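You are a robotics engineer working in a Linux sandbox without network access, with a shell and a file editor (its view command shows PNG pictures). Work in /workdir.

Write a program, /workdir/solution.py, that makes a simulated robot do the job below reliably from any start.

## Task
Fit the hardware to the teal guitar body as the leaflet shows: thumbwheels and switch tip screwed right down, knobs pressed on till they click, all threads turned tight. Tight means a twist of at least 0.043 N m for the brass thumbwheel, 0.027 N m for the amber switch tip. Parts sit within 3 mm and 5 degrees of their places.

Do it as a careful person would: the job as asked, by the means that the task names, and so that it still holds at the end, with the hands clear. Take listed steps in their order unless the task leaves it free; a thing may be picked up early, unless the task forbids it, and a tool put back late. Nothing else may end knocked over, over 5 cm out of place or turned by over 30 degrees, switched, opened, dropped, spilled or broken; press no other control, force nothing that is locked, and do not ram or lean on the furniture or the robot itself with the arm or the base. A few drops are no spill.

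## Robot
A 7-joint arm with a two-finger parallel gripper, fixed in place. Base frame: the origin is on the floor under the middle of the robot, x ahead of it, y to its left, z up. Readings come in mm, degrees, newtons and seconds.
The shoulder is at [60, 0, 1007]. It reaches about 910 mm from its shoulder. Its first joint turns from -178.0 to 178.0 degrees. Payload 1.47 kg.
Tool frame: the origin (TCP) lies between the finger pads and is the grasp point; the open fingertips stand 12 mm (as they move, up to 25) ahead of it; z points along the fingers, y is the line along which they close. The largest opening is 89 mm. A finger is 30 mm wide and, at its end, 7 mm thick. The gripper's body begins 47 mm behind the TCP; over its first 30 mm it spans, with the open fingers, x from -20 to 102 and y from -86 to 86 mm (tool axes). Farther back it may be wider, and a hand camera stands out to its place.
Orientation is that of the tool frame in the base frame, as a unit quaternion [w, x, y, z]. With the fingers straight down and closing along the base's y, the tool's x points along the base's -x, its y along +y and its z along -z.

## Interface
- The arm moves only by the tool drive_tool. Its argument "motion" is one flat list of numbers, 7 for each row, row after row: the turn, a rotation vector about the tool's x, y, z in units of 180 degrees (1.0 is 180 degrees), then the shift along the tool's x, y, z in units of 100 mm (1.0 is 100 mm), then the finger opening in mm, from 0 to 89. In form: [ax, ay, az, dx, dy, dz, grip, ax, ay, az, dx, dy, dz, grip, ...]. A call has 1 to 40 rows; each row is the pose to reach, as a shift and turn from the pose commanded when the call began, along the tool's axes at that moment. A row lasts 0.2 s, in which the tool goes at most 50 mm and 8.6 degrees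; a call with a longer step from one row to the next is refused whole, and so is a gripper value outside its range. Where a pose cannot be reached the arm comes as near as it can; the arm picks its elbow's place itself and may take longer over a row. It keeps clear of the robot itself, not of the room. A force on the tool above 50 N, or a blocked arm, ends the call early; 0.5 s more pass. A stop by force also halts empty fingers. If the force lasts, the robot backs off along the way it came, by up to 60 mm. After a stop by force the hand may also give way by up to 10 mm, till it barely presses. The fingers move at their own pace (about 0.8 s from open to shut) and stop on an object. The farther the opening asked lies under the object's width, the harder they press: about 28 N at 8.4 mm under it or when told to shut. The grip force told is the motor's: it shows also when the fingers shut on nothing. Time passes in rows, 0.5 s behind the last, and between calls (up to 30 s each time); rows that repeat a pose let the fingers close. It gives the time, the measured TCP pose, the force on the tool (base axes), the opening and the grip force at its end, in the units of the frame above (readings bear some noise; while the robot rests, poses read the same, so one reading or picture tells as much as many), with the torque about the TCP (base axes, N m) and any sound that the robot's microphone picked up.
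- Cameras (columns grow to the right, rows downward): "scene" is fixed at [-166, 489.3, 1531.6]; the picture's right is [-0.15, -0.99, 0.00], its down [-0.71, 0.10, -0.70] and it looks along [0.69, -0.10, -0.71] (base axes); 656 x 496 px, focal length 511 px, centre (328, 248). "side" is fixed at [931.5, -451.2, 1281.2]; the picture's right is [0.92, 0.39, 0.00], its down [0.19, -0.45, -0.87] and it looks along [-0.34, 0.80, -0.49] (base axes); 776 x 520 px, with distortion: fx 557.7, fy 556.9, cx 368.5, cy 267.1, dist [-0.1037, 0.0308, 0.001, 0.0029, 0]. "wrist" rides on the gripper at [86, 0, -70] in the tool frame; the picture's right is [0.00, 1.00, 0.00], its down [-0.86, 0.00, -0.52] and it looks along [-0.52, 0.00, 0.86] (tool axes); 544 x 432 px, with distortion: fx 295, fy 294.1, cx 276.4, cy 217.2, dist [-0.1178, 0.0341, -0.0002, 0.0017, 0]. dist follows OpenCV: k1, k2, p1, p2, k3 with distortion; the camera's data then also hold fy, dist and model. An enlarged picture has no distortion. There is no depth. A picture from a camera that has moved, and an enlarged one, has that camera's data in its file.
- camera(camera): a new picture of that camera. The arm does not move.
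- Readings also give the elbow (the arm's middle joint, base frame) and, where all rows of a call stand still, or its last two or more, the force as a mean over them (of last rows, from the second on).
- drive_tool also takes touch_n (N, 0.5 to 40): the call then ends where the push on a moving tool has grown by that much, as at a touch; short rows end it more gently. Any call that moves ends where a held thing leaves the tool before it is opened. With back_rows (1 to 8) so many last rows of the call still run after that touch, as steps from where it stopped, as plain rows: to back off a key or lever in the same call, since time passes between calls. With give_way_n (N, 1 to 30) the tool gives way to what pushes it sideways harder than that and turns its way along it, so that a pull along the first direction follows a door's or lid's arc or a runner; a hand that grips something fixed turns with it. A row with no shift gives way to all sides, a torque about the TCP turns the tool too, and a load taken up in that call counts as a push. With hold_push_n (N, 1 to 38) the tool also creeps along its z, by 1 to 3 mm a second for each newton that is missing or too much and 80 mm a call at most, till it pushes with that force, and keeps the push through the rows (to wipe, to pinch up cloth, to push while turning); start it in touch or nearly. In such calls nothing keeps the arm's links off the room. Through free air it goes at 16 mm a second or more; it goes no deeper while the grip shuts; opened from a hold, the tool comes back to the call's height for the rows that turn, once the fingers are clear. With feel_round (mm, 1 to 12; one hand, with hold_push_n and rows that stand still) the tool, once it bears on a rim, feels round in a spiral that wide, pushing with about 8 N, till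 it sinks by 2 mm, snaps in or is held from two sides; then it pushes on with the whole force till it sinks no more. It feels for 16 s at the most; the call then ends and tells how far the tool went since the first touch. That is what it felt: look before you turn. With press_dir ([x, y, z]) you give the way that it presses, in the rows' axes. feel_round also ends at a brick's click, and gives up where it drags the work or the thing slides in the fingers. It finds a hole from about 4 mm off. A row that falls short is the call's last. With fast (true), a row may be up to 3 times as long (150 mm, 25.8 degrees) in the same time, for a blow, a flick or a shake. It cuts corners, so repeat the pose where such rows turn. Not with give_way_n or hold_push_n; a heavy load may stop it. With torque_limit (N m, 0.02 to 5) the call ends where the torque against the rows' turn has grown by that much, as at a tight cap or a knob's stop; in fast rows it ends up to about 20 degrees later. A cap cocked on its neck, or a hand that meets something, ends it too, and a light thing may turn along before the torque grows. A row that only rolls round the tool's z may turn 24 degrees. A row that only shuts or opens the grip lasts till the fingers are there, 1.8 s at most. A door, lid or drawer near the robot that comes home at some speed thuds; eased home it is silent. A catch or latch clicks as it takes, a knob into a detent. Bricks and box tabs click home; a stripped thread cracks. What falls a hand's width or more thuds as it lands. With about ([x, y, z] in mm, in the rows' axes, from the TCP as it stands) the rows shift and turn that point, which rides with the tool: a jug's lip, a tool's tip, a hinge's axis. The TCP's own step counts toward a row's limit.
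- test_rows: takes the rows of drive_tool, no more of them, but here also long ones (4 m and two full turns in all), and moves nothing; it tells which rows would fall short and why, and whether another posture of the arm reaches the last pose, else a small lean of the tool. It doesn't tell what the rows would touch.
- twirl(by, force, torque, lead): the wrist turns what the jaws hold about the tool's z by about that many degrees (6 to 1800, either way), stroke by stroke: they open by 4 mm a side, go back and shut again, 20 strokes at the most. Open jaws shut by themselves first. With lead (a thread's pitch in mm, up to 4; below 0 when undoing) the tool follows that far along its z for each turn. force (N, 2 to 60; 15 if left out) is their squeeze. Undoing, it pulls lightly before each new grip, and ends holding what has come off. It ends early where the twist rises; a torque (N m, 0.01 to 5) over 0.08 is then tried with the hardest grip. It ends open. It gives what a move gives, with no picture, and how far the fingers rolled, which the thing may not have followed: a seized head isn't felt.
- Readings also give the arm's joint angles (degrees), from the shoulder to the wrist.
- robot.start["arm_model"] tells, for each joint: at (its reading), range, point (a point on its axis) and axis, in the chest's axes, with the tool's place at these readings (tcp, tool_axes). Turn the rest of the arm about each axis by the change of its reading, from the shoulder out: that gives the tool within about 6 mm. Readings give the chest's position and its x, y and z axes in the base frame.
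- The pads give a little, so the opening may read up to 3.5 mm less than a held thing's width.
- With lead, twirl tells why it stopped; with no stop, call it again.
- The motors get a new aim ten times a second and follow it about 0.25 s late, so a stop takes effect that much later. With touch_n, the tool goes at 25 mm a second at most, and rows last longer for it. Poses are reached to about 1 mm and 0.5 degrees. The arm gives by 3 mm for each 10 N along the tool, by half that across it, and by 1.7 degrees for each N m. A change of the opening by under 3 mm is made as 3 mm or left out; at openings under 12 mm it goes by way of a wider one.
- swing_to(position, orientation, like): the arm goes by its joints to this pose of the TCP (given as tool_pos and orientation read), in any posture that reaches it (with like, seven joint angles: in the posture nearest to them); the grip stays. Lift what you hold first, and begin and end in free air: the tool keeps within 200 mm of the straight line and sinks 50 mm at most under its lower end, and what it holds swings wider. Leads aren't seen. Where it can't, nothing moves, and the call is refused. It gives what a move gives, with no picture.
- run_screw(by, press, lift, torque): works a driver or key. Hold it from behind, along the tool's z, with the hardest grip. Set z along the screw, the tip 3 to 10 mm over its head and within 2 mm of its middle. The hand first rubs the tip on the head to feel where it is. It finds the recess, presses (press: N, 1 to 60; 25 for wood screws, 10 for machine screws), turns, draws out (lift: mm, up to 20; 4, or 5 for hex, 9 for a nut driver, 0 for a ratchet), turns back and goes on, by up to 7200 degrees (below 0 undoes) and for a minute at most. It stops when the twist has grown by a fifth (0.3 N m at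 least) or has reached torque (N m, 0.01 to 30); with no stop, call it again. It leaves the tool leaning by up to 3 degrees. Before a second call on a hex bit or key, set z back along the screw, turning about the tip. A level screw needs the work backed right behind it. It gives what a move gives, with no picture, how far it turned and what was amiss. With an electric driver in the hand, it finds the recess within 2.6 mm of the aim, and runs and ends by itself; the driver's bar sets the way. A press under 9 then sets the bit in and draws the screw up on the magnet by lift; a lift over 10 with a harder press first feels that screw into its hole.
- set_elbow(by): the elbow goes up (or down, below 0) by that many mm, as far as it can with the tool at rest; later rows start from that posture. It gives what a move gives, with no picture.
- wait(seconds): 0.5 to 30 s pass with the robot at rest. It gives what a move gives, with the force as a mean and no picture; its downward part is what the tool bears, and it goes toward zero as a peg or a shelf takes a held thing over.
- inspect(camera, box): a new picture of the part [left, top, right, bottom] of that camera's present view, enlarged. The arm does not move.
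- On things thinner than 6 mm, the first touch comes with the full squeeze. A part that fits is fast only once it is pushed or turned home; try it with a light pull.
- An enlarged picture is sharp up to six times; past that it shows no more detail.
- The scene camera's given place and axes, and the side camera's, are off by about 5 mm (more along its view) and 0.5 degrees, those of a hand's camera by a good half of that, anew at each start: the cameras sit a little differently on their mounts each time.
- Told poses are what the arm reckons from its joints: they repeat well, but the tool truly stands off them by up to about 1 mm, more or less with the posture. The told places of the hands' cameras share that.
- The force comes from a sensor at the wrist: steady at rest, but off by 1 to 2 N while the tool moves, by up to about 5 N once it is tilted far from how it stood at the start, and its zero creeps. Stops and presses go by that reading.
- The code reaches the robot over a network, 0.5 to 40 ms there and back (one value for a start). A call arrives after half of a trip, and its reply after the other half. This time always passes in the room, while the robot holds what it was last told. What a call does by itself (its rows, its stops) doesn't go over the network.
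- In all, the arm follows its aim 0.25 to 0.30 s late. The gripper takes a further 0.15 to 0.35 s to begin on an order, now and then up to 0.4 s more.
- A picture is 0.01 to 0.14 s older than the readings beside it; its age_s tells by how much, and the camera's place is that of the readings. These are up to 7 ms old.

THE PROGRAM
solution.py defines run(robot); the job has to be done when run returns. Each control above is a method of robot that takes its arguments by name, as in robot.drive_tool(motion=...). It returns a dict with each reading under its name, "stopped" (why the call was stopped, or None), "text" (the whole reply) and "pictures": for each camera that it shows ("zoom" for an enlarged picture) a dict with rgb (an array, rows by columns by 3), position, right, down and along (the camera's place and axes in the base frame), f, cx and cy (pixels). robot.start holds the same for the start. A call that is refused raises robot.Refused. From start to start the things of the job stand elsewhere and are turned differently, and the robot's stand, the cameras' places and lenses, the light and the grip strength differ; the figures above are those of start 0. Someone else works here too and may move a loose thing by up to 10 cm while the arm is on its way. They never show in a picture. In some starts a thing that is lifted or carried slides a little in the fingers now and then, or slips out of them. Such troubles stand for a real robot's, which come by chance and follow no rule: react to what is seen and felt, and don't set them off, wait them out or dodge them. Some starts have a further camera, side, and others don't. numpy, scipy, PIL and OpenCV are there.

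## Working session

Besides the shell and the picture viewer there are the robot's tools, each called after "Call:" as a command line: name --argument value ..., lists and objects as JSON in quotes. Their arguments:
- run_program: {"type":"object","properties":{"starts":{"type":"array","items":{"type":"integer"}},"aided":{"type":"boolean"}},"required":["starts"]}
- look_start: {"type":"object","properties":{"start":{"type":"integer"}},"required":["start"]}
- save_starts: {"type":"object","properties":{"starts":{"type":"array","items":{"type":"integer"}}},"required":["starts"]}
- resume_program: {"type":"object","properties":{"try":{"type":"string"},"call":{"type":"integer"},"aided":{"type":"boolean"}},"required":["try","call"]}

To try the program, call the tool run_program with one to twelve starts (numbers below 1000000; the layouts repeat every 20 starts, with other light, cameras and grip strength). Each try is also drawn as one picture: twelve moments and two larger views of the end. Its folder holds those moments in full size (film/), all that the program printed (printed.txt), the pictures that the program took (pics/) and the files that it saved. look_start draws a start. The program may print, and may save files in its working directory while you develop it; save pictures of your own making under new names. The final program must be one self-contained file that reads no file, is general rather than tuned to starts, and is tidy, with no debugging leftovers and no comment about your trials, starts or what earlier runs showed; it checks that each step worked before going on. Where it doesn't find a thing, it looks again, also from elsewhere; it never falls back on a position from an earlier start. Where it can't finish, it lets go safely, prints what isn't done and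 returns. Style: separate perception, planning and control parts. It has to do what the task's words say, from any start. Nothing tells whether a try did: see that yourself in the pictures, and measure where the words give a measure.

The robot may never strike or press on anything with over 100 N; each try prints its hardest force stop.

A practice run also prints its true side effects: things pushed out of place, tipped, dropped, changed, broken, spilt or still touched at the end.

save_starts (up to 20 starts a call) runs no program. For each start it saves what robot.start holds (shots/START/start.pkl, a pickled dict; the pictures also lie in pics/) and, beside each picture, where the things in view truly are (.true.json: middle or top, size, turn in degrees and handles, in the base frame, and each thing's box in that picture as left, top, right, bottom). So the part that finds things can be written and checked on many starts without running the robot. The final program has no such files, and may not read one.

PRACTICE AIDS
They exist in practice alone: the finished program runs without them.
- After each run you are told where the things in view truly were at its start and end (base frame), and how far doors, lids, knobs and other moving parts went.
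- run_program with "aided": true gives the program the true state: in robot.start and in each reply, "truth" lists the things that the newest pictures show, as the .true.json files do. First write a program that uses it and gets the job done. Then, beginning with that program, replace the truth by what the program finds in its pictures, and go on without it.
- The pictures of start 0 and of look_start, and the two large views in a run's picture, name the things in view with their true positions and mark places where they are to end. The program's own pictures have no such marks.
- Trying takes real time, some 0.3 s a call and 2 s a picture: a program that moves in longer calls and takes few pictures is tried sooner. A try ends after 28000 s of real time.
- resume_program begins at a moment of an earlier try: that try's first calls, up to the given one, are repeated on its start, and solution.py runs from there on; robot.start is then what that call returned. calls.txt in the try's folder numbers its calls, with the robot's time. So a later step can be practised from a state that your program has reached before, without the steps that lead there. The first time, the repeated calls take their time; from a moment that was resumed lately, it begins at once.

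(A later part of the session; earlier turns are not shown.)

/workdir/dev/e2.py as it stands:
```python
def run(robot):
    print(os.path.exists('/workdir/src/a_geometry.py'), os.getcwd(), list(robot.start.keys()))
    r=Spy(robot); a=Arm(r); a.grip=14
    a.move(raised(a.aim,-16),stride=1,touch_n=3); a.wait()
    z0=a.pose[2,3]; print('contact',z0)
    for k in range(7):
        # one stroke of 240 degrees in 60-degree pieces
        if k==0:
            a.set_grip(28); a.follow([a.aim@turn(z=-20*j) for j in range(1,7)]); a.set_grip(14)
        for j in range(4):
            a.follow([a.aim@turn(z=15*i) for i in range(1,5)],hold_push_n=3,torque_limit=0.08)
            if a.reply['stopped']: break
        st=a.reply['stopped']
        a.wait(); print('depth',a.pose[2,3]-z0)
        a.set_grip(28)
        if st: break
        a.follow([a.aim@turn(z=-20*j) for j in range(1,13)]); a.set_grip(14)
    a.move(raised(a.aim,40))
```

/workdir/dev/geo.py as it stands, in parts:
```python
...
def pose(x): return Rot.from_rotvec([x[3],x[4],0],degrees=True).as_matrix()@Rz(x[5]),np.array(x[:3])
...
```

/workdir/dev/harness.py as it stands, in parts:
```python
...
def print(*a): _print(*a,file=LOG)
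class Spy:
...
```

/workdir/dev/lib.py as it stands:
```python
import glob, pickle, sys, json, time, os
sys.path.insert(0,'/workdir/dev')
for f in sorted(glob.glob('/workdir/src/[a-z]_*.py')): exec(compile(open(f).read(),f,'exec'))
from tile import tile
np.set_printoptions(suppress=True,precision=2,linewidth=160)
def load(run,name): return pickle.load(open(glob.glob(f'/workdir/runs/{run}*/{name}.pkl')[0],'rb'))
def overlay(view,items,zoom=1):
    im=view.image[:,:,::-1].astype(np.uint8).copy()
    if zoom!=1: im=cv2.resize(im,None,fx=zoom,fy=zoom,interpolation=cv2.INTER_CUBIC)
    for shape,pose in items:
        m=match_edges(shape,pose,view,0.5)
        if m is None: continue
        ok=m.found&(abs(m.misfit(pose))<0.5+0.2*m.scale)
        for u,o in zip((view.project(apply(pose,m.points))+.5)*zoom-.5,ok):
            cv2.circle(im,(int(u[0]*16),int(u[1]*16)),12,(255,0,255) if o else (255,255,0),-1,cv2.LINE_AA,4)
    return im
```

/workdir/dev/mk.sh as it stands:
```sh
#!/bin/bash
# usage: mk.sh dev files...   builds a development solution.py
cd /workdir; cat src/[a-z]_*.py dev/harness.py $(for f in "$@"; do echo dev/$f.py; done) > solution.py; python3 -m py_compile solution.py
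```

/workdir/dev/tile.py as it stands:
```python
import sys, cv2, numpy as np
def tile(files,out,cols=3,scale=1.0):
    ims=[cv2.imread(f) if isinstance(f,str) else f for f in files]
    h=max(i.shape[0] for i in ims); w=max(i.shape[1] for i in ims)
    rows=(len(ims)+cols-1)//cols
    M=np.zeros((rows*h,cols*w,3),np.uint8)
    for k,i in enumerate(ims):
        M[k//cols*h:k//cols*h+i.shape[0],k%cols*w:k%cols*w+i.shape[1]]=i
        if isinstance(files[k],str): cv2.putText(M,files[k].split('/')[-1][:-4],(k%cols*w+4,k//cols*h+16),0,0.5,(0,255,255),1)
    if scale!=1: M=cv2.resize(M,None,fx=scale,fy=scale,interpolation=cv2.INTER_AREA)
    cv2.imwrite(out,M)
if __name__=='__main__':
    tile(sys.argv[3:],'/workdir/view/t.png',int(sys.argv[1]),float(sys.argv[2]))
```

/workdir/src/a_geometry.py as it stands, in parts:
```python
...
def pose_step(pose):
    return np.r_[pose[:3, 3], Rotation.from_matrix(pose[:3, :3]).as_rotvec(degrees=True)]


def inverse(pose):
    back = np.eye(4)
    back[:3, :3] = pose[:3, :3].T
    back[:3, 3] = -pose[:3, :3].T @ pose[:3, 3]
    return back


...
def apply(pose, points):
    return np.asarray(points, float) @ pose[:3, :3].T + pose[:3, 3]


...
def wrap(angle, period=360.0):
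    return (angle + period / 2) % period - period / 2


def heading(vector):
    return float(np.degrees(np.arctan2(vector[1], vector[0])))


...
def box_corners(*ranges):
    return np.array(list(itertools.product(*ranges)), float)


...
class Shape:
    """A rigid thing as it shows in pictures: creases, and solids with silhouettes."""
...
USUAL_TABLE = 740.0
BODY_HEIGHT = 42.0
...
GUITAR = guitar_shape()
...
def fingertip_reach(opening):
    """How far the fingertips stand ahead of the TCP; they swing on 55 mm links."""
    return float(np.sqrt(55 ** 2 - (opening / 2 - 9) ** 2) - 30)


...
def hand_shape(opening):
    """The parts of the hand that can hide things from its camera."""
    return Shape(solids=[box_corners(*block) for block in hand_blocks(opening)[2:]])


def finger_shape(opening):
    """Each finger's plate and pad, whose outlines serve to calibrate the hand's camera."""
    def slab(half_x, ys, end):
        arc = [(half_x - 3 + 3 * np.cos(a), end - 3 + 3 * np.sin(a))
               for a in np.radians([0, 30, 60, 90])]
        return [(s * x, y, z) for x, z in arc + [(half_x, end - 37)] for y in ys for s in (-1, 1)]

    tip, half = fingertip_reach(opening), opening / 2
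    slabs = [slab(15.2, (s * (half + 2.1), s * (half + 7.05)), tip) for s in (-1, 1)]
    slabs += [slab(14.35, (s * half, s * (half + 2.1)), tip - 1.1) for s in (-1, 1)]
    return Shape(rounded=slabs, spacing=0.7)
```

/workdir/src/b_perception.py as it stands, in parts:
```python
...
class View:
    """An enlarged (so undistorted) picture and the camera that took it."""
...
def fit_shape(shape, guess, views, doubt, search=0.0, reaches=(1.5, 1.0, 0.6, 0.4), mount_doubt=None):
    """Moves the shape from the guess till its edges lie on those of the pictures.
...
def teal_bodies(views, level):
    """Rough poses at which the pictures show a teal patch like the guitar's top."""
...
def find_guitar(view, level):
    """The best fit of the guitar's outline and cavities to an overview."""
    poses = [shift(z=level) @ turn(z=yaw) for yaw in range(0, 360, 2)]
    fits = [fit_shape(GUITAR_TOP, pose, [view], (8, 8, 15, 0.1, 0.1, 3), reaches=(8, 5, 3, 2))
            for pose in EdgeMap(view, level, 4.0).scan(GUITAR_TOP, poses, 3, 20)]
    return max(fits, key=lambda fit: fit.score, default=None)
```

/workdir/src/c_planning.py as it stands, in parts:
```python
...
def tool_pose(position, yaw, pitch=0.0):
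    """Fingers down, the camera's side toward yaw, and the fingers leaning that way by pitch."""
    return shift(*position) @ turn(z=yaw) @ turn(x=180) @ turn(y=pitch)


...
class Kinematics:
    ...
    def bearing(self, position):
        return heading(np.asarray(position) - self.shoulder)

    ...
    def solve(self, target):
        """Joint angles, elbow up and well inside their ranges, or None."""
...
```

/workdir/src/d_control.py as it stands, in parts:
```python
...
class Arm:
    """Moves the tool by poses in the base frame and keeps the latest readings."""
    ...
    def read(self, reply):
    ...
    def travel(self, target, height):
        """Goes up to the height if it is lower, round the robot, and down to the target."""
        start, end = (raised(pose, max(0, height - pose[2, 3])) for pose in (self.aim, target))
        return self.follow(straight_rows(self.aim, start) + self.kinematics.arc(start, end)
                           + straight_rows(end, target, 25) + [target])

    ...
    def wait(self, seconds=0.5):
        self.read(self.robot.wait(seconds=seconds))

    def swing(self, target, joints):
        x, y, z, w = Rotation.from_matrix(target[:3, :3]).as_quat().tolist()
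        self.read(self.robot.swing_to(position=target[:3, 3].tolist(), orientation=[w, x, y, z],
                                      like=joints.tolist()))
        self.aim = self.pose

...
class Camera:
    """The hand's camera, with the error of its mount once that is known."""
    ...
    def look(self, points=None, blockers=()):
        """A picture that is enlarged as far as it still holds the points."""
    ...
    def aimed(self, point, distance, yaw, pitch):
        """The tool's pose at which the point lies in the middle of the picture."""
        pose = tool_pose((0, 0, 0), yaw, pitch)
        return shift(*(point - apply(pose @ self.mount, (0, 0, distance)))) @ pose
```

```bash
cd /workdir; cat runs/014*/log.txt | cut -c1-170
```

```text
   [1] swing  t3.9 p[487.7,355.6,1058.6] F[-0.1,0.5,-0.4] T[-0.05,-0.03,-0.04] w88.8/0.1 q[34,-5,6,118,1,39,0] 
   [2] wait seconds=0.5 t4.9 p[487.6,355.6,1058.7] F[-0.1,0.4,-0.4] T[-0.04,-0.03,-0.04] w88.8/0.0 q[34,-5,6,118,1,39,0] 
over [508.53 366.4  780.85  -0.    -0.01 -46.39] 0.8025078369905956
   [4] drive 10r g88.8 t7.8 p[454.7,366.9,929.8] F[-0.2,0.3,-0.3] T[-0.04,-0.06,-0.04] w88.8/0.0 q[36,7,13,120,-33,43,78] 
   [6] drive 16r g88.8 t11.6 p[477.1,341.7,929.5] F[0.3,0.3,-0.3] T[-0.04,0.07,0.02] w88.8/0.0 q[24,8,9,119,30,45,-81] 
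   [8] drive 12r g88.8 t14.6 p[486.1,374.9,911.2] F[-0.1,0.0,-0.1] T[0.0,0.0,-0.01] w88.8/0.0 q[39,16,3,108,-1,48,-2] 
cal [-0.86  1.15 -2.17 -0.14 -0.24 -0.2 ] [505.66 366.93 782.65  -0.    -0.01 -46.22] 0.7865416436845009
fing [-1.14  2.63 -0.25 -0.12 -0.18 -0.03] 0.5980066445182725
guitar [504.71 365.87 782.49   0.    -0.01 -46.31] 0.4605190502484815
   [12] drive 13r g88.8 t18.1 p[695.7,69.3,918.9] F[0.0,0.6,-0.4] T[-0.06,-0.02,-0.04] w88.8/0.0 q[1,24,2,100,24,40,-57] 
   [14] drive 6r g88.8 t19.9 p[774.8,146.0,918.0] F[0.1,0.3,-0.5] T[-0.03,0.01,-0.03] w88.8/0.1 q[9,41,-1,74,20,47,-46] 
   [16] drive 21r g88.8 t24.7 p[317.9,621.9,918.5] F[0.2,0.4,-0.1] T[-0.06,0.03,-0.03] w88.8/0.1 q[78,28,-10,95,-10,36,33] 
   [18] drive 6r g88.8 t26.5 p[238.6,546.2,918.8] F[0.2,0.6,-0.2] T[-0.08,0.02,-0.03] w88.8/0.1 q[86,11,-12,119,-19,30,46] 
   [1] swing  t2.7 p[322.2,377.3,1059.4] F[-1.0,-0.1,1.0] T[-0.04,-0.11,-0.05] w88.9/0.1 q[54,-24,1,136,1,40,0] 
   [2] wait seconds=0.5 t3.7 p[322.2,377.3,1059.5] F[-0.7,-0.1,0.9] T[-0.03,-0.07,-0.04] w88.9/0.1 q[54,-24,1,136,1,40,-1] 
over [335.04 399.38 787.71  -0.01  -0.01 -42.23] 0.83125
   [4] drive 11r g88.9 t6.8 p[283.2,394.6,936.1] F[0.1,-0.4,0.6] T[0.07,0.05,0.05] w88.9/0.1 q[33,-7,36,133,-27,48,88] 
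   [6] drive 16r g88.9 t10.6 p[306.9,373.5,936.3] F[-0.5,0.1,0.5] T[-0.03,-0.08,-0.04] w88.9/0.0 q[68,-12,-17,141,25,36,-65] 
   [8] drive 12r g88.9 t13.6 p[314.4,405.2,916.9] F[-0.3,0.0,0.3] T[0.02,-0.04,0.0] w88.9/0.0 q[60,0,-1,128,-2,44,12] 
cal [-0.16  2.32  4.48  0.02 -0.05 -0.05] [333.57 397.93 783.19  -0.01  -0.01 -42.24] 0.8193832599118943
fing [-1.21  3.77  6.2   0.03 -0.01 -0.01] 0.39867109634551495
guitar [331.97 397.1  782.97  -0.01  -0.02 -42.35] 0.4096650192202087
   [12] drive 13r g88.9 t17.3 p[544.7,115.0,926.5] F[-0.4,0.0,0.7] T[-0.02,-0.03,-0.01] w88.9/0.1 q[36,-3,-26,134,25,32,-58] 
   [14] drive 6r g88.9 t19.1 p[618.5,197.5,926.5] F[-0.5,0.2,1.0] T[-0.05,-0.03,-0.02] w88.9/0.0 q[43,15,-28,114,33,36,-55] 
   [16] drive 22r g88.9 t24.1 p[130.2,640.4,923.9] F[-0.4,0.0,0.8] T[-0.02,-0.02,-0.02] w88.9/0.0 q[112,26,-29,100,-5,38,43] 
   [18] drive 6r g88.9 t25.9 p[56.4,559.3,923.9] F[-0.4,0.2,0.9] T[-0.05,-0.02,-0.03] w88.9/0.1 q[126,12,-32,118,-19,37,61] 
```

```bash
cd /workdir; cat >> dev/lib.py <<'E'
def view(d,err=None,hand=True):
    v=View(d,err)
    if hand: v.blockers=[(hand_shape(d.get('opening',89)),d['hand'])]
    return v
def survey(s): return pickle.load(open(sorted(glob.glob(f'/workdir/runs/*_start{s}/survey.pkl'))[-1],'rb'))
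E
cat > dev/t7.py <<'E'
from lib import *
ims=[]
for s in (20,22):
    S=survey(s)
    for d in S['fing']:
        v=view(d,S['error'],False); ims.append(overlay(v,[(finger_shape(S['open']),d['hand'])]))
    v=view(S['cal'][0],S['error']); ims.append(overlay(v,[(GUITAR,S['G'])]))
tile(ims,'/workdir/view/t.png',3,1.1)
E
cd dev; python3 t7.py
```

```text
(no output)
```

View /workdir/view/t.png

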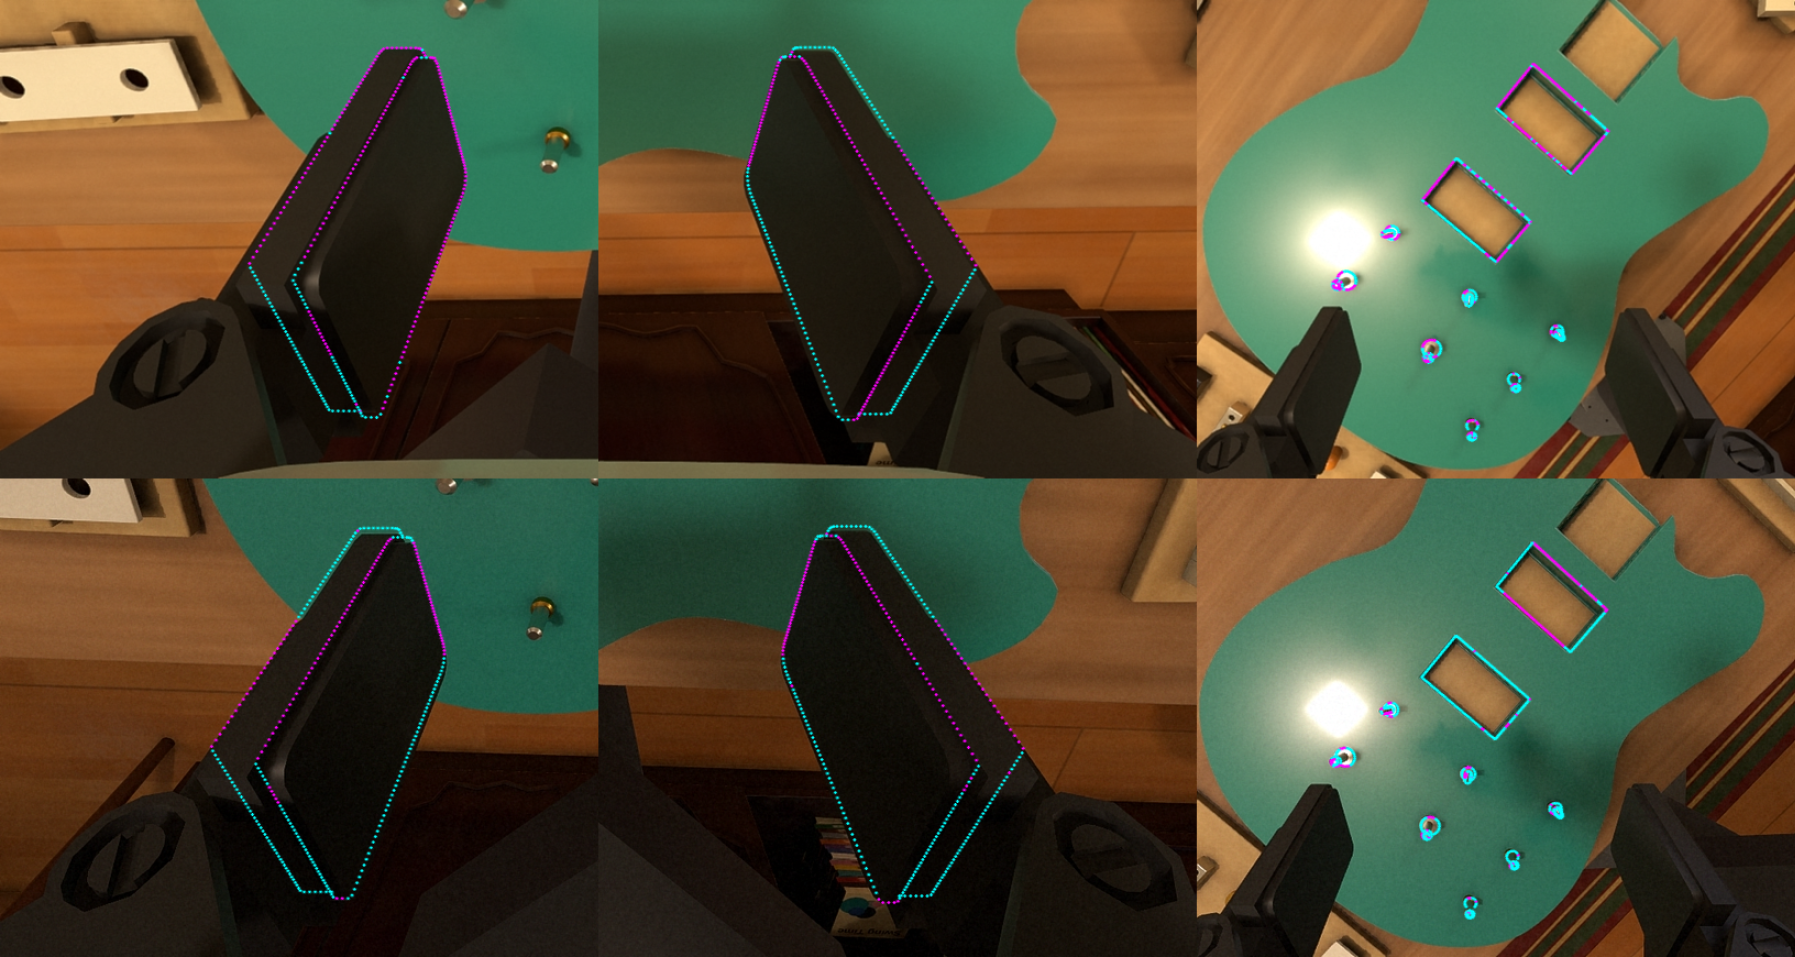

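```bash
cd /workdir; python3 - <<'E'
s=open('src/a_geometry.py').read()
a=s.index('def finger_shape')
s=s[:a]+'''def fingertips_shape(opening):
    """The ends of the fingers' plates and pads; they serve to calibrate the hand's camera."""
    def slab(half_x, ys, end):
        arc = [(half_x - 3 + 3 * np.cos(a), end - 3 + 3 * np.sin(a))
               for a in np.radians([0, 30, 60, 90])]
        return [(s * x, y, z) for x, z in arc + [(half_x, end - 17)] for y in ys for s in (-1, 1)]

    tip, half = fingertip_reach(opening), opening / 2
    finger = np.array(slab(15.2, (half + 2.1, half + 7.05), tip)
                      + slab(14.35, (half, half + 2.1), tip - 1.1))
    return Shape(rounded=[finger, finger * (1, -1, 1)], spacing=0.5)
'''
open('src/a_geometry.py','w').write(s)
E
cat > dev/t7.py <<'E'
from lib import *
ims=[]
for s in map(int,sys.argv[1:]):
    S=survey(s); views=[view(d) for d in S['cal']]
    f=fit_shape(GUITAR,S['G'],views,[5,5,8,.03,.03,2],search=10,mount_doubt=(3,3,3,.4,.4,.4)); G=f.pose
    e=inverse(views[0].told)@views[0].pose; out=f'{s} cal {pose_step(e)} z{G[2,3]:.1f} {f.score:.2f}'
    fv=[view(d,e,False) for d in S['fing']]; sh=fingertips_shape(S['open'])
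    f=fit_shape(sh,S['fing'][0]['hand'],fv,[1e-3]*6,search=3,mount_doubt=(2,2,2,.1,.1,.1))
    e2=inverse(fv[0].told)@fv[0].pose; out+=f' | fing {pose_step(inverse(e)@e2)} {f.score:.2f}'
    views=[view(d,e2) for d in S['cal']]; f=fit_shape(GUITAR,G,views,[3,3,3,.03,.03,1],search=3); print(out,f'| z{f.pose[2,3]:.1f} {f.score:.2f}')
    for v,d in zip(fv,S['fing']): ims.append(overlay(v,[(sh,d['hand'])]))
tile(ims[:8],'/workdir/view/t.png',4,.9)
E
cd dev; python3 t7.py 20 22
```

```text
20 cal [-0.86  1.17 -2.18 -0.13 -0.24 -0.2 ] z782.7 0.79 | fing [-0.01  1.11  1.42 -0.   -0.   -0.03] 0.59 | z782.8 0.51
22 cal [-0.6   3.51  1.83  0.31  0.03  0.06] z784.1 0.51 | fing [-0.64 -0.05  3.78  0.   -0.01  0.01] 0.51 | z782.2 0.69
```

View /workdir/view/t.png

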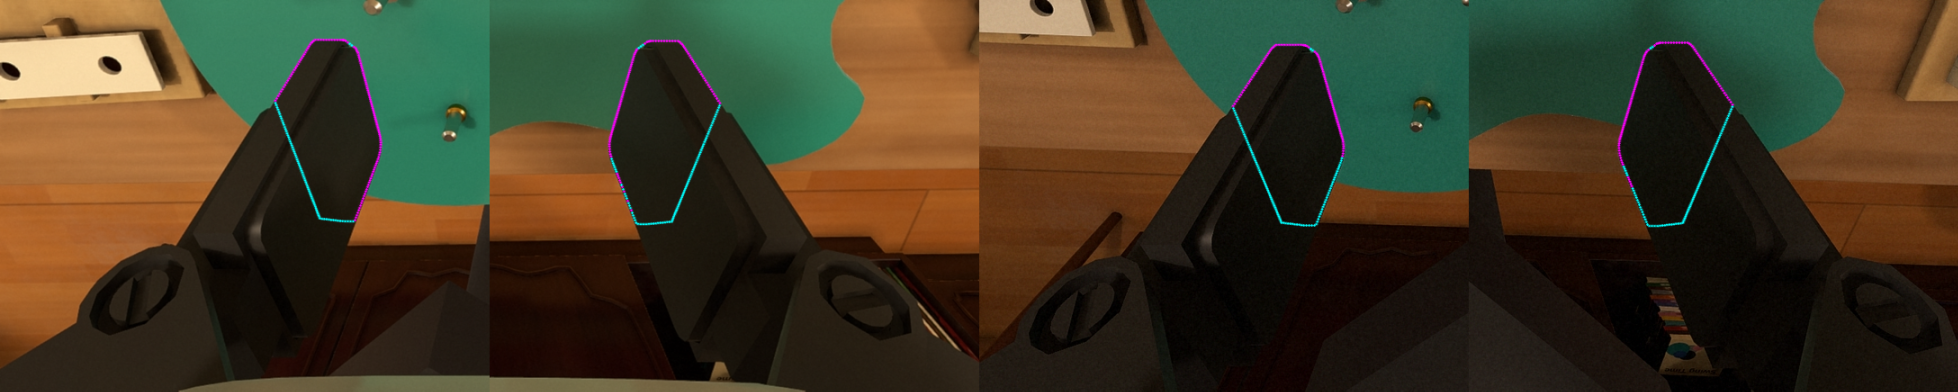

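```bash
cd /workdir; cat > dev/s1.py <<'E'

def keep(v): return dict(rgb=v.image.astype(np.uint8),f=v.focal,cx=v.centre[0]+.5,cy=v.centre[1]+.5,right=v.told[:3,0],down=v.told[:3,1],along=v.told[:3,2],position=v.told[:3,3],hand=v.blockers[0][1])
def run(robot):
    truth=robot.start.get('truth'); r=Spy(robot); a=Arm(r); cam=Camera(a); kin=a.kinematics; out={}
    level=USUAL_TABLE+BODY_HEIGHT
    g=teal_bodies([View(p) for n,p in robot.start['pictures'].items() if n=='scene'],level)[0]
    T=cam.aimed(g[:3,3],380,kin.bearing(g[:3,3]),28); a.swing(T,kin.solve(T)); a.wait()
    v=cam.look(); out['over']=keep(v); f=find_guitar(v,level); G=f.pose; print('over',pose_step(G),f.score)
    yaw=heading(G[:3,1]); pts=apply(G,box_corners((-140,110),(-115,50),(0,20))); views=[]
    a.travel(tool_pose(apply(G,(-60,10,90)),yaw,10),0)
    fv=[cam.look(apply(a.pose,box_corners((-18,18),(s*41,s*58),(-15,18)))) for s in (-1,1)]; out['fing']=[keep(v) for v in fv]; out['open']=a.opening
    for v in fv: v.blockers=[]
    f=fit_shape(fingertips_shape(a.opening),a.pose,fv,[1e-3]*6,search=8,mount_doubt=(3,3,3,.25,.25,.25))
    cam.error=inverse(fv[0].told)@fv[0].pose; print('fing',pose_step(cam.error),f.score)
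    views=[cam.look(pts),cam.look(apply(G,box_corners((-115,25),(-50,50),(0,20))))]; out['cal']=[keep(v) for v in views]
    f=fit_shape(GUITAR,G,views,[5,5,8,.03,.03,2],search=10); G=f.pose; print('guitar',pose_step(G),f.score)
    out['survey']=[]
    for x,y in ((345,-55),(345,55),(-315,55),(-315,-55)):
        c=apply(G,(x,y,-BODY_HEIGHT))
        for p in (24,31,40,50):
            T=cam.aimed(c,280,yaw if abs(wrap(yaw-kin.bearing(c)))<70 and p<35 else kin.bearing(c),p)
            if kin.solve(T) is not None: break
        a.travel(T,0); out['survey'].append(keep(cam.look(apply(a.pose@cam.mount,box_corners((-180,180),(-150,110),(280,))))))
    out.update(G=G,error=cam.error,truth=truth)
    pickle.dump(out,open('survey.pkl','wb'))
E
dev/mk.sh s1
```

```text
(no output)
```

Call:
run_program --starts '[20,21,22,23,24,25,26,28,29,30]' --aided true

```text
start 20: the program ran to its end; ended at 20 s after 16 calls; force stops 0; side effects: none; picture: runs/015_start20/film.png
truly, at the start (base frame, mm): teal guitar body middle [515.0, 356.0, 773.0], turned -46.0 degrees; black bridge pickup middle [733.0, 184.0, 761.0], turned 58.0 degrees; cream pickup ring middle [680.0, 101.0, 752.0], turned 85.0 degrees; gold neck pickup middle [876.0, 144.0, 761.0], turned -145.0 degrees; cream pickup ring middle [804.0, 65.0, 752.0], turned -177.0 degrees; six-saddle bridge middle [323.0, 621.0, 755.0], turned 48.0 degrees; black tailpiece middle [354.0, 655.0, 754.0], turned 48.0 degrees; white control plate middle [225.0, 513.0, 757.0], turned -42.0 degrees; brass thumbwheel middle [264.0, 615.0, 757.0], turned -42.0 degrees; black dome knob middle [221.0, 590.0, 757.0], turned -42.0 degrees; brass thumbwheel middle [323.0, 562.0, 757.0], turned -42.0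 degrees; black dome knob middle [262.0, 553.0, 757.0], turned -42.0 degrees; amber switch tip middle [302.0, 516.0, 757.0], turned -42.0 degrees
truly, at the end (base frame, mm): teal guitar body middle [515.0, 356.0, 773.0], turned -46.0 degrees; black bridge pickup middle [733.0, 184.0, 761.0], turned 58.0 degrees; cream pickup ring middle [680.0, 101.0, 752.0], turned 85.0 degrees; gold neck pickup middle [876.0, 144.0, 761.0], turned -145.0 degrees; cream pickup ring middle [804.0, 65.0, 752.0], turned -177.0 degrees; six-saddle bridge middle [323.0, 621.0, 755.0], turned 48.0 degrees; black tailpiece middle [354.0, 655.0, 754.0], turned 48.0 degrees; white control plate middle [225.0, 513.0, 757.0], turned -42.0 degrees; brass thumbwheel middle [264.0, 615.0, 757.0], turned -42.0 degrees; black dome knob middle [221.0, 590.0, 757.0], turned -42.0 degrees; brass thumbwheel middle [323.0, 562.0, 757.0], turned -42.0 degrees; black dome knob middle [262.0, 553.0, 757.0], turned -42.0 degrees; amber switch tip middle [302.0, 516.0, 757.0], turned -42.0 degrees; hardware board middle [286.0, 580.0, 750.0], turned -42.0 degrees

start 21: the program ran to its end; ended at 20 s after 16 calls; force stops 0; side effects: none; picture: runs/015_start21/film.png
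truly, at the start (base frame, mm): teal guitar body middle [433.0, -12.0, 773.0], turned -88.0 degrees; black bridge pickup middle [514.0, -278.0, 761.0], turned -70.0 degrees; cream pickup ring middle [341.0, -308.0, 752.0], turned -81.0 degrees; gold neck pickup middle [535.0, -355.0, 761.0], turned -115.0 degrees; cream pickup ring middle [324.0, -400.0, 752.0], turned -170.0 degrees; six-saddle bridge middle [481.0, 310.0, 755.0], turned -5.0 degrees; black tailpiece middle [527.0, 306.0, 754.0], turned -5.0 degrees; white control plate middle [336.0, 323.0, 757.0], turned -95.0 degrees; brass thumbwheel middle [441.0, 354.0, 757.0], turned -95.0 degrees; black dome knob middle [395.0, 355.0, 757.0], turned -118.0 degrees; brass thumbwheel middle [434.0, 274.0, 757.0], turned -95.0 degrees; black dome knob middle [389.0, 318.0, 757.0], turned -95.0 degrees; amber switch tip middle [394.0, 245.0, 754.0], turned -85.0 degrees; hardware board middle [425.0, 315.0, 750.0], turned -95.0 degrees
truly, at the end (base frame, mm): teal guitar body middle [433.0, -12.0, 773.0], turned -88.0 degrees; black bridge pickup middle [514.0, -278.0, 761.0], turned -70.0 degrees; cream pickup ring middle [341.0, -308.0, 752.0], turned -81.0 degrees; gold neck pickup middle [535.0, -355.0, 761.0], turned -115.0 degrees; cream pickup ring middle [324.0, -400.0, 752.0], turned -170.0 degrees; six-saddle bridge middle [481.0, 310.0, 755.0], turned -5.0 degrees; black tailpiece middle [527.0, 306.0, 754.0], turned -5.0 degrees; white control plate middle [336.0, 323.0, 757.0], turned -95.0 degrees; brass thumbwheel middle [441.0, 354.0, 757.0], turned -95.0 degrees; black dome knob middle [395.0, 355.0, 757.0], turned -118.0 degrees; brass thumbwheel middle [434.0, 274.0, 757.0], turned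 -95.0 degrees; black dome knob middle [389.0, 318.0, 757.0], turned -95.0 degrees; amber switch tip middle [394.0, 245.0, 754.0], turned -85.0 degrees; hardware board middle [425.0, 315.0, 750.0], turned -95.0 degrees

start 22: the program ran to its end; ended at 19 s after 16 calls; force stops 0; side effects: none; picture: runs/015_start22/film.png
truly, at the start (base frame, mm): teal guitar body middle [343.0, 389.0, 773.0], turned -42.0 degrees; black bridge pickup middle [557.0, 230.0, 761.0], turned -51.0 degrees; cream pickup ring middle [506.0, 144.0, 752.0], turned -42.0 degrees; gold neck pickup middle [716.0, 179.0, 758.0], turned -32.0 degrees; cream pickup ring middle [602.0, 112.0, 752.0], turned 35.0 degrees; six-saddle bridge middle [160.0, 669.0, 755.0], turned 45.0 degrees; black tailpiece middle [192.0, 701.0, 754.0], turned 45.0 degrees; white control plate middle [56.0, 566.0, 757.0], turned -45.0 degrees; brass thumbwheel middle [100.0, 666.0, 757.0], turned -45.0 degrees; black dome knob middle [56.0, 643.0, 757.0], turned -45.0 degrees; brass thumbwheel middle [157.0, 610.0, 757.0], turned -45.0 degrees; black dome knob middle [95.0, 604.0, 757.0], turned -45.0 degrees; amber switch tip middle [142.0, 557.0, 754.0], turned 94.0 degrees; hardware board middle [120.0, 629.0, 750.0], turned -45.0 degrees
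truly, at the end (base frame, mm): teal guitar body middle [343.0, 389.0, 773.0], turned -42.0 degrees; black bridge pickup middle [557.0, 230.0, 761.0], turned -51.0 degrees; cream pickup ring middle [506.0, 144.0, 752.0], turned -42.0 degrees; gold neck pickup middle [716.0, 179.0, 758.0], turned -32.0 degrees; cream pickup ring middle [602.0, 112.0, 752.0], turned 35.0 degrees; six-saddle bridge middle [160.0, 669.0, 755.0], turned 45.0 degrees; black tailpiece middle [192.0, 701.0, 754.0], turned 45.0 degrees; white control plate middle [56.0, 566.0, 757.0], turned -45.0 degrees; brass thumbwheel middle [100.0, 666.0, 757.0], turned -45.0 degrees; black dome knob middle [56.0, 643.0, 757.0], turned -45.0 degrees; brass thumbwheel middle [157.0, 610.0, 757.0], turned -45.0 degrees; black dome knob middle [95.0, 604.0, 757.0], turned -45.0 degrees; amber switch tip middle [142.0, 557.0, 754.0], turned 94.0 degrees; hardware board middle [120.0, 629.0, 750.0], turned -45.0 degrees

start 23: the program ran to its end; ended at 20 s after 16 calls; force stops 0; side effects: none; picture: runs/015_start23/film.png
truly, at the start (base frame, mm): teal guitar body middle [428.0, 258.0, 773.0], turned -45.0 degrees; black bridge pickup middle [696.0, 140.0, 761.0], turned -86.0 degrees; cream pickup ring middle [556.0, 5.0, 752.0], turned 105.0 degrees; gold neck pickup middle [783.0, 52.0, 761.0], turned -18.0 degrees; cream pickup ring middle [624.0, -109.0, 751.0], turned 154.0 degrees; six-saddle bridge middle [217.0, 519.0, 755.0], turned 43.0 degrees; black tailpiece middle [237.0, 573.0, 754.0], turned 70.0 degrees; white control plate middle [111.0, 419.0, 757.0], turned -47.0 degrees; brass thumbwheel middle [158.0, 518.0, 757.0], turned -47.0 degrees; black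 dome knob middle [113.0, 496.0, 757.0], turned -47.0 degrees; brass thumbwheel middle [213.0, 459.0, 757.0], turned -47.0 degrees; black dome knob middle [160.0, 439.0, 757.0], turned 71.0 degrees; amber switch tip middle [188.0, 416.0, 757.0], turned -47.0 degrees; guitar hardware leaflet middle [693.0, 463.0, 873.0], turned -54.0 degrees; hardware board middle [176.0, 480.0, 750.0], turned -47.0 degrees
truly, at the end (base frame, mm): teal guitar body middle [428.0, 258.0, 773.0], turned -45.0 degrees; black bridge pickup middle [696.0, 140.0, 761.0], turned -86.0 degrees; cream pickup ring middle [556.0, 5.0, 752.0], turned 105.0 degrees; gold neck pickup middle [783.0, 52.0, 761.0], turned -18.0 degrees; cream pickup ring middle [624.0, -109.0, 751.0], turned 154.0 degrees; six-saddle bridge middle [217.0, 519.0, 755.0], turned 43.0 degrees; black tailpiece middle [237.0, 573.0, 754.0], turned 70.0 degrees; white control plate middle [111.0, 419.0, 757.0], turned -47.0 degrees; brass thumbwheel middle [158.0, 518.0, 757.0], turned -47.0 degrees; black dome knob middle [113.0, 496.0, 757.0], turned -47.0 degrees; brass thumbwheel middle [213.0, 459.0, 757.0], turned -47.0 degrees; black dome knob middle [160.0, 439.0, 757.0], turned 71.0 degrees; amber switch tip middle [188.0, 416.0, 757.0], turned -47.0 degrees; hardware board middle [176.0, 480.0, 750.0], turned -47.0 degrees

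start 24: the program ran to its end; ended at 21 s after 16 calls; force stops 0; side effects: none; picture: runs/015_start24/film.png
truly, at the start (base frame, mm): teal guitar body middle [421.0, -123.0, 773.0], turned -88.0 degrees; black bridge pickup middle [490.0, -410.0, 761.0], turned -90.0 degrees; cream pickup ring middle [370.0, -410.0, 752.0], turned -90.0 degrees; gold neck pickup middle [536.0, -487.0, 761.0], turned 63.0 degrees; cream pickup ring middle [311.0, -531.0, 750.0], turned -47.0 degrees; six-saddle bridge middle [478.0, 219.0, 755.0], turned 3.0 degrees; black tailpiece middle [524.0, 222.0, 754.0], turned 3.0 degrees; white control plate middle [332.0, 212.0, 757.0], turned -87.0 degrees; brass thumbwheel middle [432.0, 257.0, 757.0], turned -87.0 degrees; black dome knob middle [383.0, 269.0, 757.0], turned -87.0 degrees; brass thumbwheel middle [436.0, 177.0, 757.0], turned -87.0 degrees; black dome knob middle [386.0, 215.0, 757.0], turned -87.0 degrees; amber switch tip middle [389.0, 160.0, 757.0], turned -87.0 degrees; hardware board middle [422.0, 216.0, 750.0], turned -87.0 degrees
truly, at the end (base frame, mm): teal guitar body middle [421.0, -123.0, 773.0], turned -88.0 degrees; black bridge pickup middle [490.0, -410.0, 761.0], turned -90.0 degrees; cream pickup ring middle [370.0, -410.0, 752.0], turned -90.0 degrees; gold neck pickup middle [536.0, -487.0, 761.0], turned 63.0 degrees; cream pickup ring middle [311.0, -531.0, 750.0], turned -47.0 degrees; six-saddle bridge middle [478.0, 219.0, 755.0], turned 3.0 degrees; black tailpiece middle [524.0, 222.0, 754.0], turned 3.0 degrees; white control plate middle [332.0, 212.0, 757.0], turned -87.0 degrees; brass thumbwheel middle [432.0, 257.0, 757.0], turned -87.0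 degrees; black dome knob middle [383.0, 269.0, 757.0], turned -87.0 degrees; brass thumbwheel middle [436.0, 177.0, 757.0], turned -87.0 degrees; black dome knob middle [386.0, 215.0, 757.0], turned -87.0 degrees; amber switch tip middle [389.0, 160.0, 757.0], turned -87.0 degrees; hardware board middle [422.0, 216.0, 750.0], turned -87.0 degrees

start 25: the program ran to its end; ended at 20 s after 16 calls; force stops 0; side effects: none; picture: runs/015_start25/film.png
truly, at the start (base frame, mm): teal guitar body middle [463.0, 223.0, 773.0], turned -45.0 degrees; black bridge pickup middle [759.0, 64.0, 761.0], turned -139.0 degrees; cream pickup ring middle [576.0, -39.0, 752.0], turned -27.0 degrees; gold neck pickup middle [820.0, 11.0, 761.0], turned -32.0 degrees; cream pickup ring middle [736.0, -51.0, 752.0], turned -22.0 degrees; six-saddle bridge middle [253.0, 487.0, 755.0], turned 50.0 degrees; black tailpiece middle [282.0, 522.0, 754.0], turned 50.0 degrees; white control plate middle [159.0, 375.0, 757.0], turned -40.0 degrees; brass thumbwheel middle [194.0, 479.0, 757.0], turned -40.0 degrees; black dome knob middle [151.0, 452.0, 757.0], turned -40.0 degrees; brass thumbwheel middle [255.0, 428.0, 757.0], turned -40.0 degrees; black dome knob middle [194.0, 417.0, 757.0], turned -40.0 degrees; amber switch tip middle [237.0, 371.0, 754.0], turned -124.0 degrees; hardware board middle [217.0, 444.0, 750.0], turned -40.0 degrees
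truly, at the end (base frame, mm): teal guitar body middle [463.0, 223.0, 773.0], turned -45.0 degrees; black bridge pickup middle [759.0, 64.0, 761.0], turned -139.0 degrees; cream pickup ring middle [576.0, -39.0, 752.0], turned -27.0 degrees; gold neck pickup middle [820.0, 11.0, 761.0], turned -32.0 degrees; cream pickup ring middle [736.0, -51.0, 752.0], turned -22.0 degrees; six-saddle bridge middle [253.0, 487.0, 755.0], turned 50.0 degrees; black tailpiece middle [282.0, 522.0, 754.0], turned 50.0 degrees; white control plate middle [159.0, 375.0, 757.0], turned -40.0 degrees; brass thumbwheel middle [194.0, 479.0, 757.0], turned -40.0 degrees; black dome knob middle [151.0, 452.0, 757.0], turned -40.0 degrees; brass thumbwheel middle [255.0, 428.0, 757.0], turned -40.0 degrees; black dome knob middle [194.0, 417.0, 757.0], turned -40.0 degrees; amber switch tip middle [237.0, 371.0, 754.0], turned -124.0 degrees; hardware board middle [217.0, 444.0, 750.0], turned -40.0 degrees

start 26: the program ran to its end; ended at 20 s after 16 calls; force stops 0; side effects: none; picture: runs/015_start26/film.png
truly, at the start (base frame, mm): teal guitar body middle [528.0, 284.0, 773.0], turned -44.0 degrees; black bridge pickup middle [758.0, 135.0, 761.0], turned -135.0 degrees; cream pickup ring middle [695.0, 50.0, 752.0], turned -47.0 degrees; gold neck pickup middle [837.0, 74.0, 761.0], turned -47.0 degrees; cream pickup ring middle [750.0, -8.0, 752.0], turned -47.0 degrees; six-saddle bridge middle [327.0, 555.0, 755.0], turned 51.0 degrees; black tailpiece middle [400.0, 505.0, 752.0], turned 132.0 degrees; white control plate middle [236.0, 441.0, 757.0], turned -39.0 degrees; brass thumbwheel middle [268.0, 545.0, 757.0], turned -39.0 degrees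; black dome knob middle [227.0, 517.0, 757.0], turned -39.0 degrees; brass thumbwheel middle [331.0, 495.0, 757.0], turned -39.0 degrees; black dome knob middle [270.0, 483.0, 757.0], turned -39.0 degrees; amber switch tip middle [336.0, 445.0, 754.0], turned -125.0 degrees
truly, at the end (base frame, mm): teal guitar body middle [528.0, 284.0, 773.0], turned -44.0 degrees; black bridge pickup middle [758.0, 135.0, 761.0], turned -135.0 degrees; cream pickup ring middle [695.0, 50.0, 752.0], turned -47.0 degrees; gold neck pickup middle [837.0, 74.0, 761.0], turned -47.0 degrees; cream pickup ring middle [750.0, -8.0, 752.0], turned -47.0 degrees; six-saddle bridge middle [327.0, 555.0, 755.0], turned 51.0 degrees; black tailpiece middle [400.0, 505.0, 752.0], turned 132.0 degrees; white control plate middle [236.0, 441.0, 757.0], turned -39.0 degrees; brass thumbwheel middle [268.0, 545.0, 757.0], turned -39.0 degrees; black dome knob middle [227.0, 517.0, 757.0], turned -39.0 degrees; brass thumbwheel middle [331.0, 495.0, 757.0], turned -39.0 degrees; black dome knob middle [270.0, 483.0, 757.0], turned -39.0 degrees; amber switch tip middle [336.0, 445.0, 754.0], turned -125.0 degrees; hardware board middle [292.0, 511.0, 750.0], turned -39.0 degrees

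start 28: the program ran to its end; ended at 20 s after 16 calls; force stops 0; side effects: none; picture: runs/015_start28/film.png
truly, at the start (base frame, mm): teal guitar body middle [453.0, 211.0, 773.0], turned -45.0 degrees; black bridge pickup middle [707.0, 80.0, 761.0], turned 44.0 degrees; cream pickup ring middle [618.0, -23.0, 752.0], turned -48.0 degrees; gold neck pickup middle [766.0, -34.0, 761.0], turned -90.0 degrees; cream pickup ring middle [664.0, -102.0, 752.0], turned 118.0 degrees; six-saddle bridge middle [250.0, 485.0, 755.0], turned 44.0 degrees; black tailpiece middle [283.0, 517.0, 754.0], turned 44.0 degrees; white control plate middle [146.0, 383.0, 757.0], turned -46.0 degrees; brass thumbwheel middle [191.0, 483.0, 757.0], turned -46.0 degrees; black dome knob middle [131.0, 471.0, 757.0], turned -52.0 degrees; brass thumbwheel middle [247.0, 426.0, 757.0], turned -46.0 degrees; black dome knob middle [184.0, 421.0, 757.0], turned -46.0 degrees; amber switch tip middle [238.0, 369.0, 754.0], turned 36.0 degrees; hardware board middle [210.0, 446.0, 750.0], turned -46.0 degrees
truly, at the end (base frame, mm): teal guitar body middle [453.0, 211.0, 773.0], turned -45.0 degrees; black bridge pickup middle [707.0, 80.0, 761.0], turned 44.0 degrees; cream pickup ring middle [618.0, -23.0, 752.0], turned -48.0 degrees; gold neck pickup middle [766.0, -34.0, 761.0], turned -90.0 degrees; cream pickup ring middle [664.0, -102.0, 752.0], turned 118.0 degrees; six-saddle bridge middle [250.0, 485.0, 755.0], turned 44.0 degrees; black tailpiece middle [283.0, 517.0, 754.0], turned 44.0 degrees; white control plate middle [146.0, 383.0, 757.0], turned -46.0 degrees; brass thumbwheel middle [191.0, 483.0, 757.0], turned -46.0 degrees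; black dome knob middle [131.0, 471.0, 757.0], turned -52.0 degrees; brass thumbwheel middle [247.0, 426.0, 757.0], turned -46.0 degrees; black dome knob middle [184.0, 421.0, 757.0], turned -46.0 degrees; amber switch tip middle [238.0, 369.0, 754.0], turned 36.0 degrees; hardware board middle [210.0, 446.0, 750.0], turned -46.0 degrees

start 29: the program ran to its end; ended at 19 s after 16 calls; force stops 0; side effects: none; picture: runs/015_start29/film.png
truly, at the start (base frame, mm): teal guitar body middle [392.0, 294.0, 773.0], turned -45.0 degrees; black bridge pickup middle [641.0, 155.0, 761.0], turned 86.0 degrees; cream pickup ring middle [546.0, 40.0, 752.0], turned -47.0 degrees; gold neck pickup middle [680.0, 15.0, 761.0], turned -84.0 degrees; cream pickup ring middle [615.0, -39.0, 752.0], turned -142.0 degrees; six-saddle bridge middle [195.0, 563.0, 755.0], turned 45.0 degrees; black tailpiece middle [264.0, 528.0, 754.0], turned -45.0 degrees; white control plate middle [92.0, 460.0, 757.0], turned -45.0 degrees; brass thumbwheel middle [136.0, 560.0, 757.0], turned -45.0 degrees; black dome knob middle [91.0, 537.0, 757.0], turned -45.0 degrees; brass thumbwheel middle [192.0, 503.0, 757.0], turned -45.0 degrees; black dome knob middle [130.0, 498.0, 757.0], turned -45.0 degrees; amber switch tip middle [169.0, 459.0, 757.0], turned -45.0 degrees; guitar hardware leaflet middle [642.0, 506.0, 873.0], turned -42.0 degrees; hardware board middle [155.0, 523.0, 750.0], turned -45.0 degrees
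truly, at the end (base frame, mm): teal guitar body middle [392.0, 294.0, 773.0], turned -45.0 degrees; black bridge pickup middle [641.0, 155.0, 761.0], turned 86.0 degrees; cream pickup ring middle [546.0, 40.0, 752.0], turned -47.0 degrees; gold neck pickup middle [680.0, 15.0, 761.0], turned -84.0 degrees; cream pickup ring middle [615.0, -39.0, 752.0], turned -142.0 degrees; six-saddle bridge middle [195.0, 563.0, 755.0], turned 45.0 degrees; black tailpiece middle [264.0, 528.0, 754.0], turned -45.0 degrees; white control plate middle [92.0, 460.0, 757.0], turned -45.0 degrees; brass thumbwheel middle [136.0, 560.0, 757.0], turned -45.0 degrees; black dome knob middle [91.0, 537.0, 757.0], turned -45.0 degrees; brass thumbwheel middle [192.0, 503.0, 757.0], turned -45.0 degrees; black dome knob middle [130.0, 498.0, 757.0], turned -45.0 degrees; amber switch tip middle [169.0, 459.0, 757.0], turned -45.0 degrees; hardware board middle [155.0, 523.0, 750.0], turned -45.0 degrees

start 30: the program ran to its end; ended at 20 s after 16 calls; force stops 0; side effects: none; picture: runs/015_start30/film.png
truly, at the start (base frame, mm): teal guitar body middle [392.0, 294.0, 773.0], turned -45.0 degrees; black bridge pickup middle [643.0, 202.0, 758.0], turned -45.0 degrees; cream pickup ring middle [522.0, 43.0, 751.0], turned 137.0 degrees; gold neck pickup middle [762.0, 75.0, 760.0], turned 103.0 degrees; cream pickup ring middle [669.0, 12.0, 752.0], turned 7.0 degrees; six-saddle bridge middle [148.0, 624.0, 755.0], turned -139.0 degrees; black tailpiece middle [228.0, 595.0, 754.0], turned 45.0 degrees; white control plate middle [92.0, 460.0, 757.0], turned -45.0 degrees; brass thumbwheel middle [136.0, 560.0, 757.0], turned -45.0 degrees; black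 dome knob middle [91.0, 537.0, 757.0], turned -45.0 degrees; brass thumbwheel middle [192.0, 503.0, 757.0], turned -45.0 degrees; black dome knob middle [130.0, 498.0, 757.0], turned -45.0 degrees; amber switch tip middle [169.0, 459.0, 757.0], turned -45.0 degrees; guitar hardware leaflet middle [653.0, 544.0, 873.0], turned -33.0 degrees; pickup board middle [635.0, 66.0, 744.0], turned -44.0 degrees
truly, at the end (base frame, mm): teal guitar body middle [392.0, 294.0, 773.0], turned -45.0 degrees; black bridge pickup middle [643.0, 202.0, 758.0], turned -45.0 degrees; cream pickup ring middle [522.0, 43.0, 751.0], turned 137.0 degrees; gold neck pickup middle [762.0, 75.0, 760.0], turned 103.0 degrees; cream pickup ring middle [669.0, 12.0, 752.0], turned 7.0 degrees; six-saddle bridge middle [148.0, 624.0, 755.0], turned -139.0 degrees; black tailpiece middle [228.0, 595.0, 754.0], turned 45.0 degrees; white control plate middle [92.0, 460.0, 757.0], turned -45.0 degrees; brass thumbwheel middle [136.0, 560.0, 757.0], turned -45.0 degrees; black dome knob middle [91.0, 537.0, 757.0], turned -45.0 degrees; brass thumbwheel middle [192.0, 503.0, 757.0], turned -45.0 degrees; black dome knob middle [130.0, 498.0, 757.0], turned -45.0 degrees; amber switch tip middle [169.0, 459.0, 757.0], turned -45.0 degrees; hardware board middle [155.0, 523.0, 750.0], turned -45.0 degrees
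```

```bash
cd /workdir; for d in runs/015*; do echo $d; grep -v "^   " $d/log.txt | cut -c1-70 | paste -sd' '; grep "\['" $d/log.txt | cut -c1-250; done
```

```text
runs/015_start20
over [508.21 366.66 780.99   0.    -0.01 -46.4 ] 0.7648902821316614 fing [-1.38  2.51 -1.07 -0.05 -0.1  -0.27] 0.5428571428571428 guitar [504.71 365.77 782.08  -0.    -0.03 -46.18] 0.8358974358974359
runs/015_start21
over [430.13  -0.29 779.51  -0.    -0.   -88.59] 0.7381703470031545 fing [-0.98 -1.62 -2.95  0.02 -0.1  -0.18] 0.6166666666666667 guitar [432.2    1.53 781.93  -0.01  -0.01 -88.48] 0.837948717948718
runs/015_start22
over [334.81 398.94 787.66  -0.01  -0.01 -42.21] 0.8176100628930818 fing [-1.02  2.81  5.83 -0.01 -0.01  0.13] 0.4976190476190476 guitar [332.48 397.68 782.29  -0.02  -0.01 -42.41] 0.8543589743589743
runs/015_start23
over [419.15 265.5  777.42  -0.03  -0.05 -44.68] 0.7409638554216867 fing [-1.11  0.59 -3.67 -0.03 -0.11  0.04] 0.5714285714285714 guitar [417.65 267.71 781.67  -0.03  -0.07 -44.83] 0.8564102564102564
runs/015_start24
over [ 422.06 -109.08  779.3     0.     -0.    -88.31] 0.7747747747747 fing [ 0.37  1.21 -2.75 -0.05  0.01 -0.01] 0.5476190476190477 guitar [ 420.   -109.35  781.64    0.     -0.01  -88.38] 0.82678002125
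runs/015_start25
over [455.99 234.72 784.95  -0.02  -0.03 -44.9 ] 0.7680722891566265 fing [ 1.79  2.92  3.31 -0.05 -0.03 -0.02] 0.5095238095238095 guitar [453.11 232.19 782.21  -0.02  -0.06 -45.01] 0.8396711202466598
runs/015_start26
over [517.64 294.5  785.48   0.01   0.01 -44.33] 0.7740963855421686 fing [-0.51 -1.45  2.43 -0.   -0.03 -0.08] 0.5857142857142857 guitar [517.74 294.23 782.11   0.02  -0.   -44.26] 0.8180883864337102
runs/015_start28
over [442.28 222.01 784.02  -0.01  -0.02 -45.4 ] 0.7762039660056658 fing [ 1.55 -0.1   1.43 -0.01 -0.05 -0.11] 0.5571428571428572 guitar [443.22 221.02 782.12  -0.02  -0.03 -45.28] 0.8229715489989463
runs/015_start29
over [386.01 309.33 782.72   0.    -0.03 -45.02] 0.768025078369906 fing [ 3.31  4.86  0.97 -0.11 -0.03 -0.16] 0.5142857142857142 guitar [382.73 302.86 782.1    0.    -0.06 -44.89] 0.797427652733119
runs/015_start30
over [380.53 309.75 786.27   0.02   0.02 -45.18] 0.7492163009404389 fing [ 3.2   2.38  4.63 -0.04  0.06 -0.1 ] 0.569047619047619 guitar [381.21 303.46 781.26   0.02   0.02 -45.03] 0.6931216931216931
```

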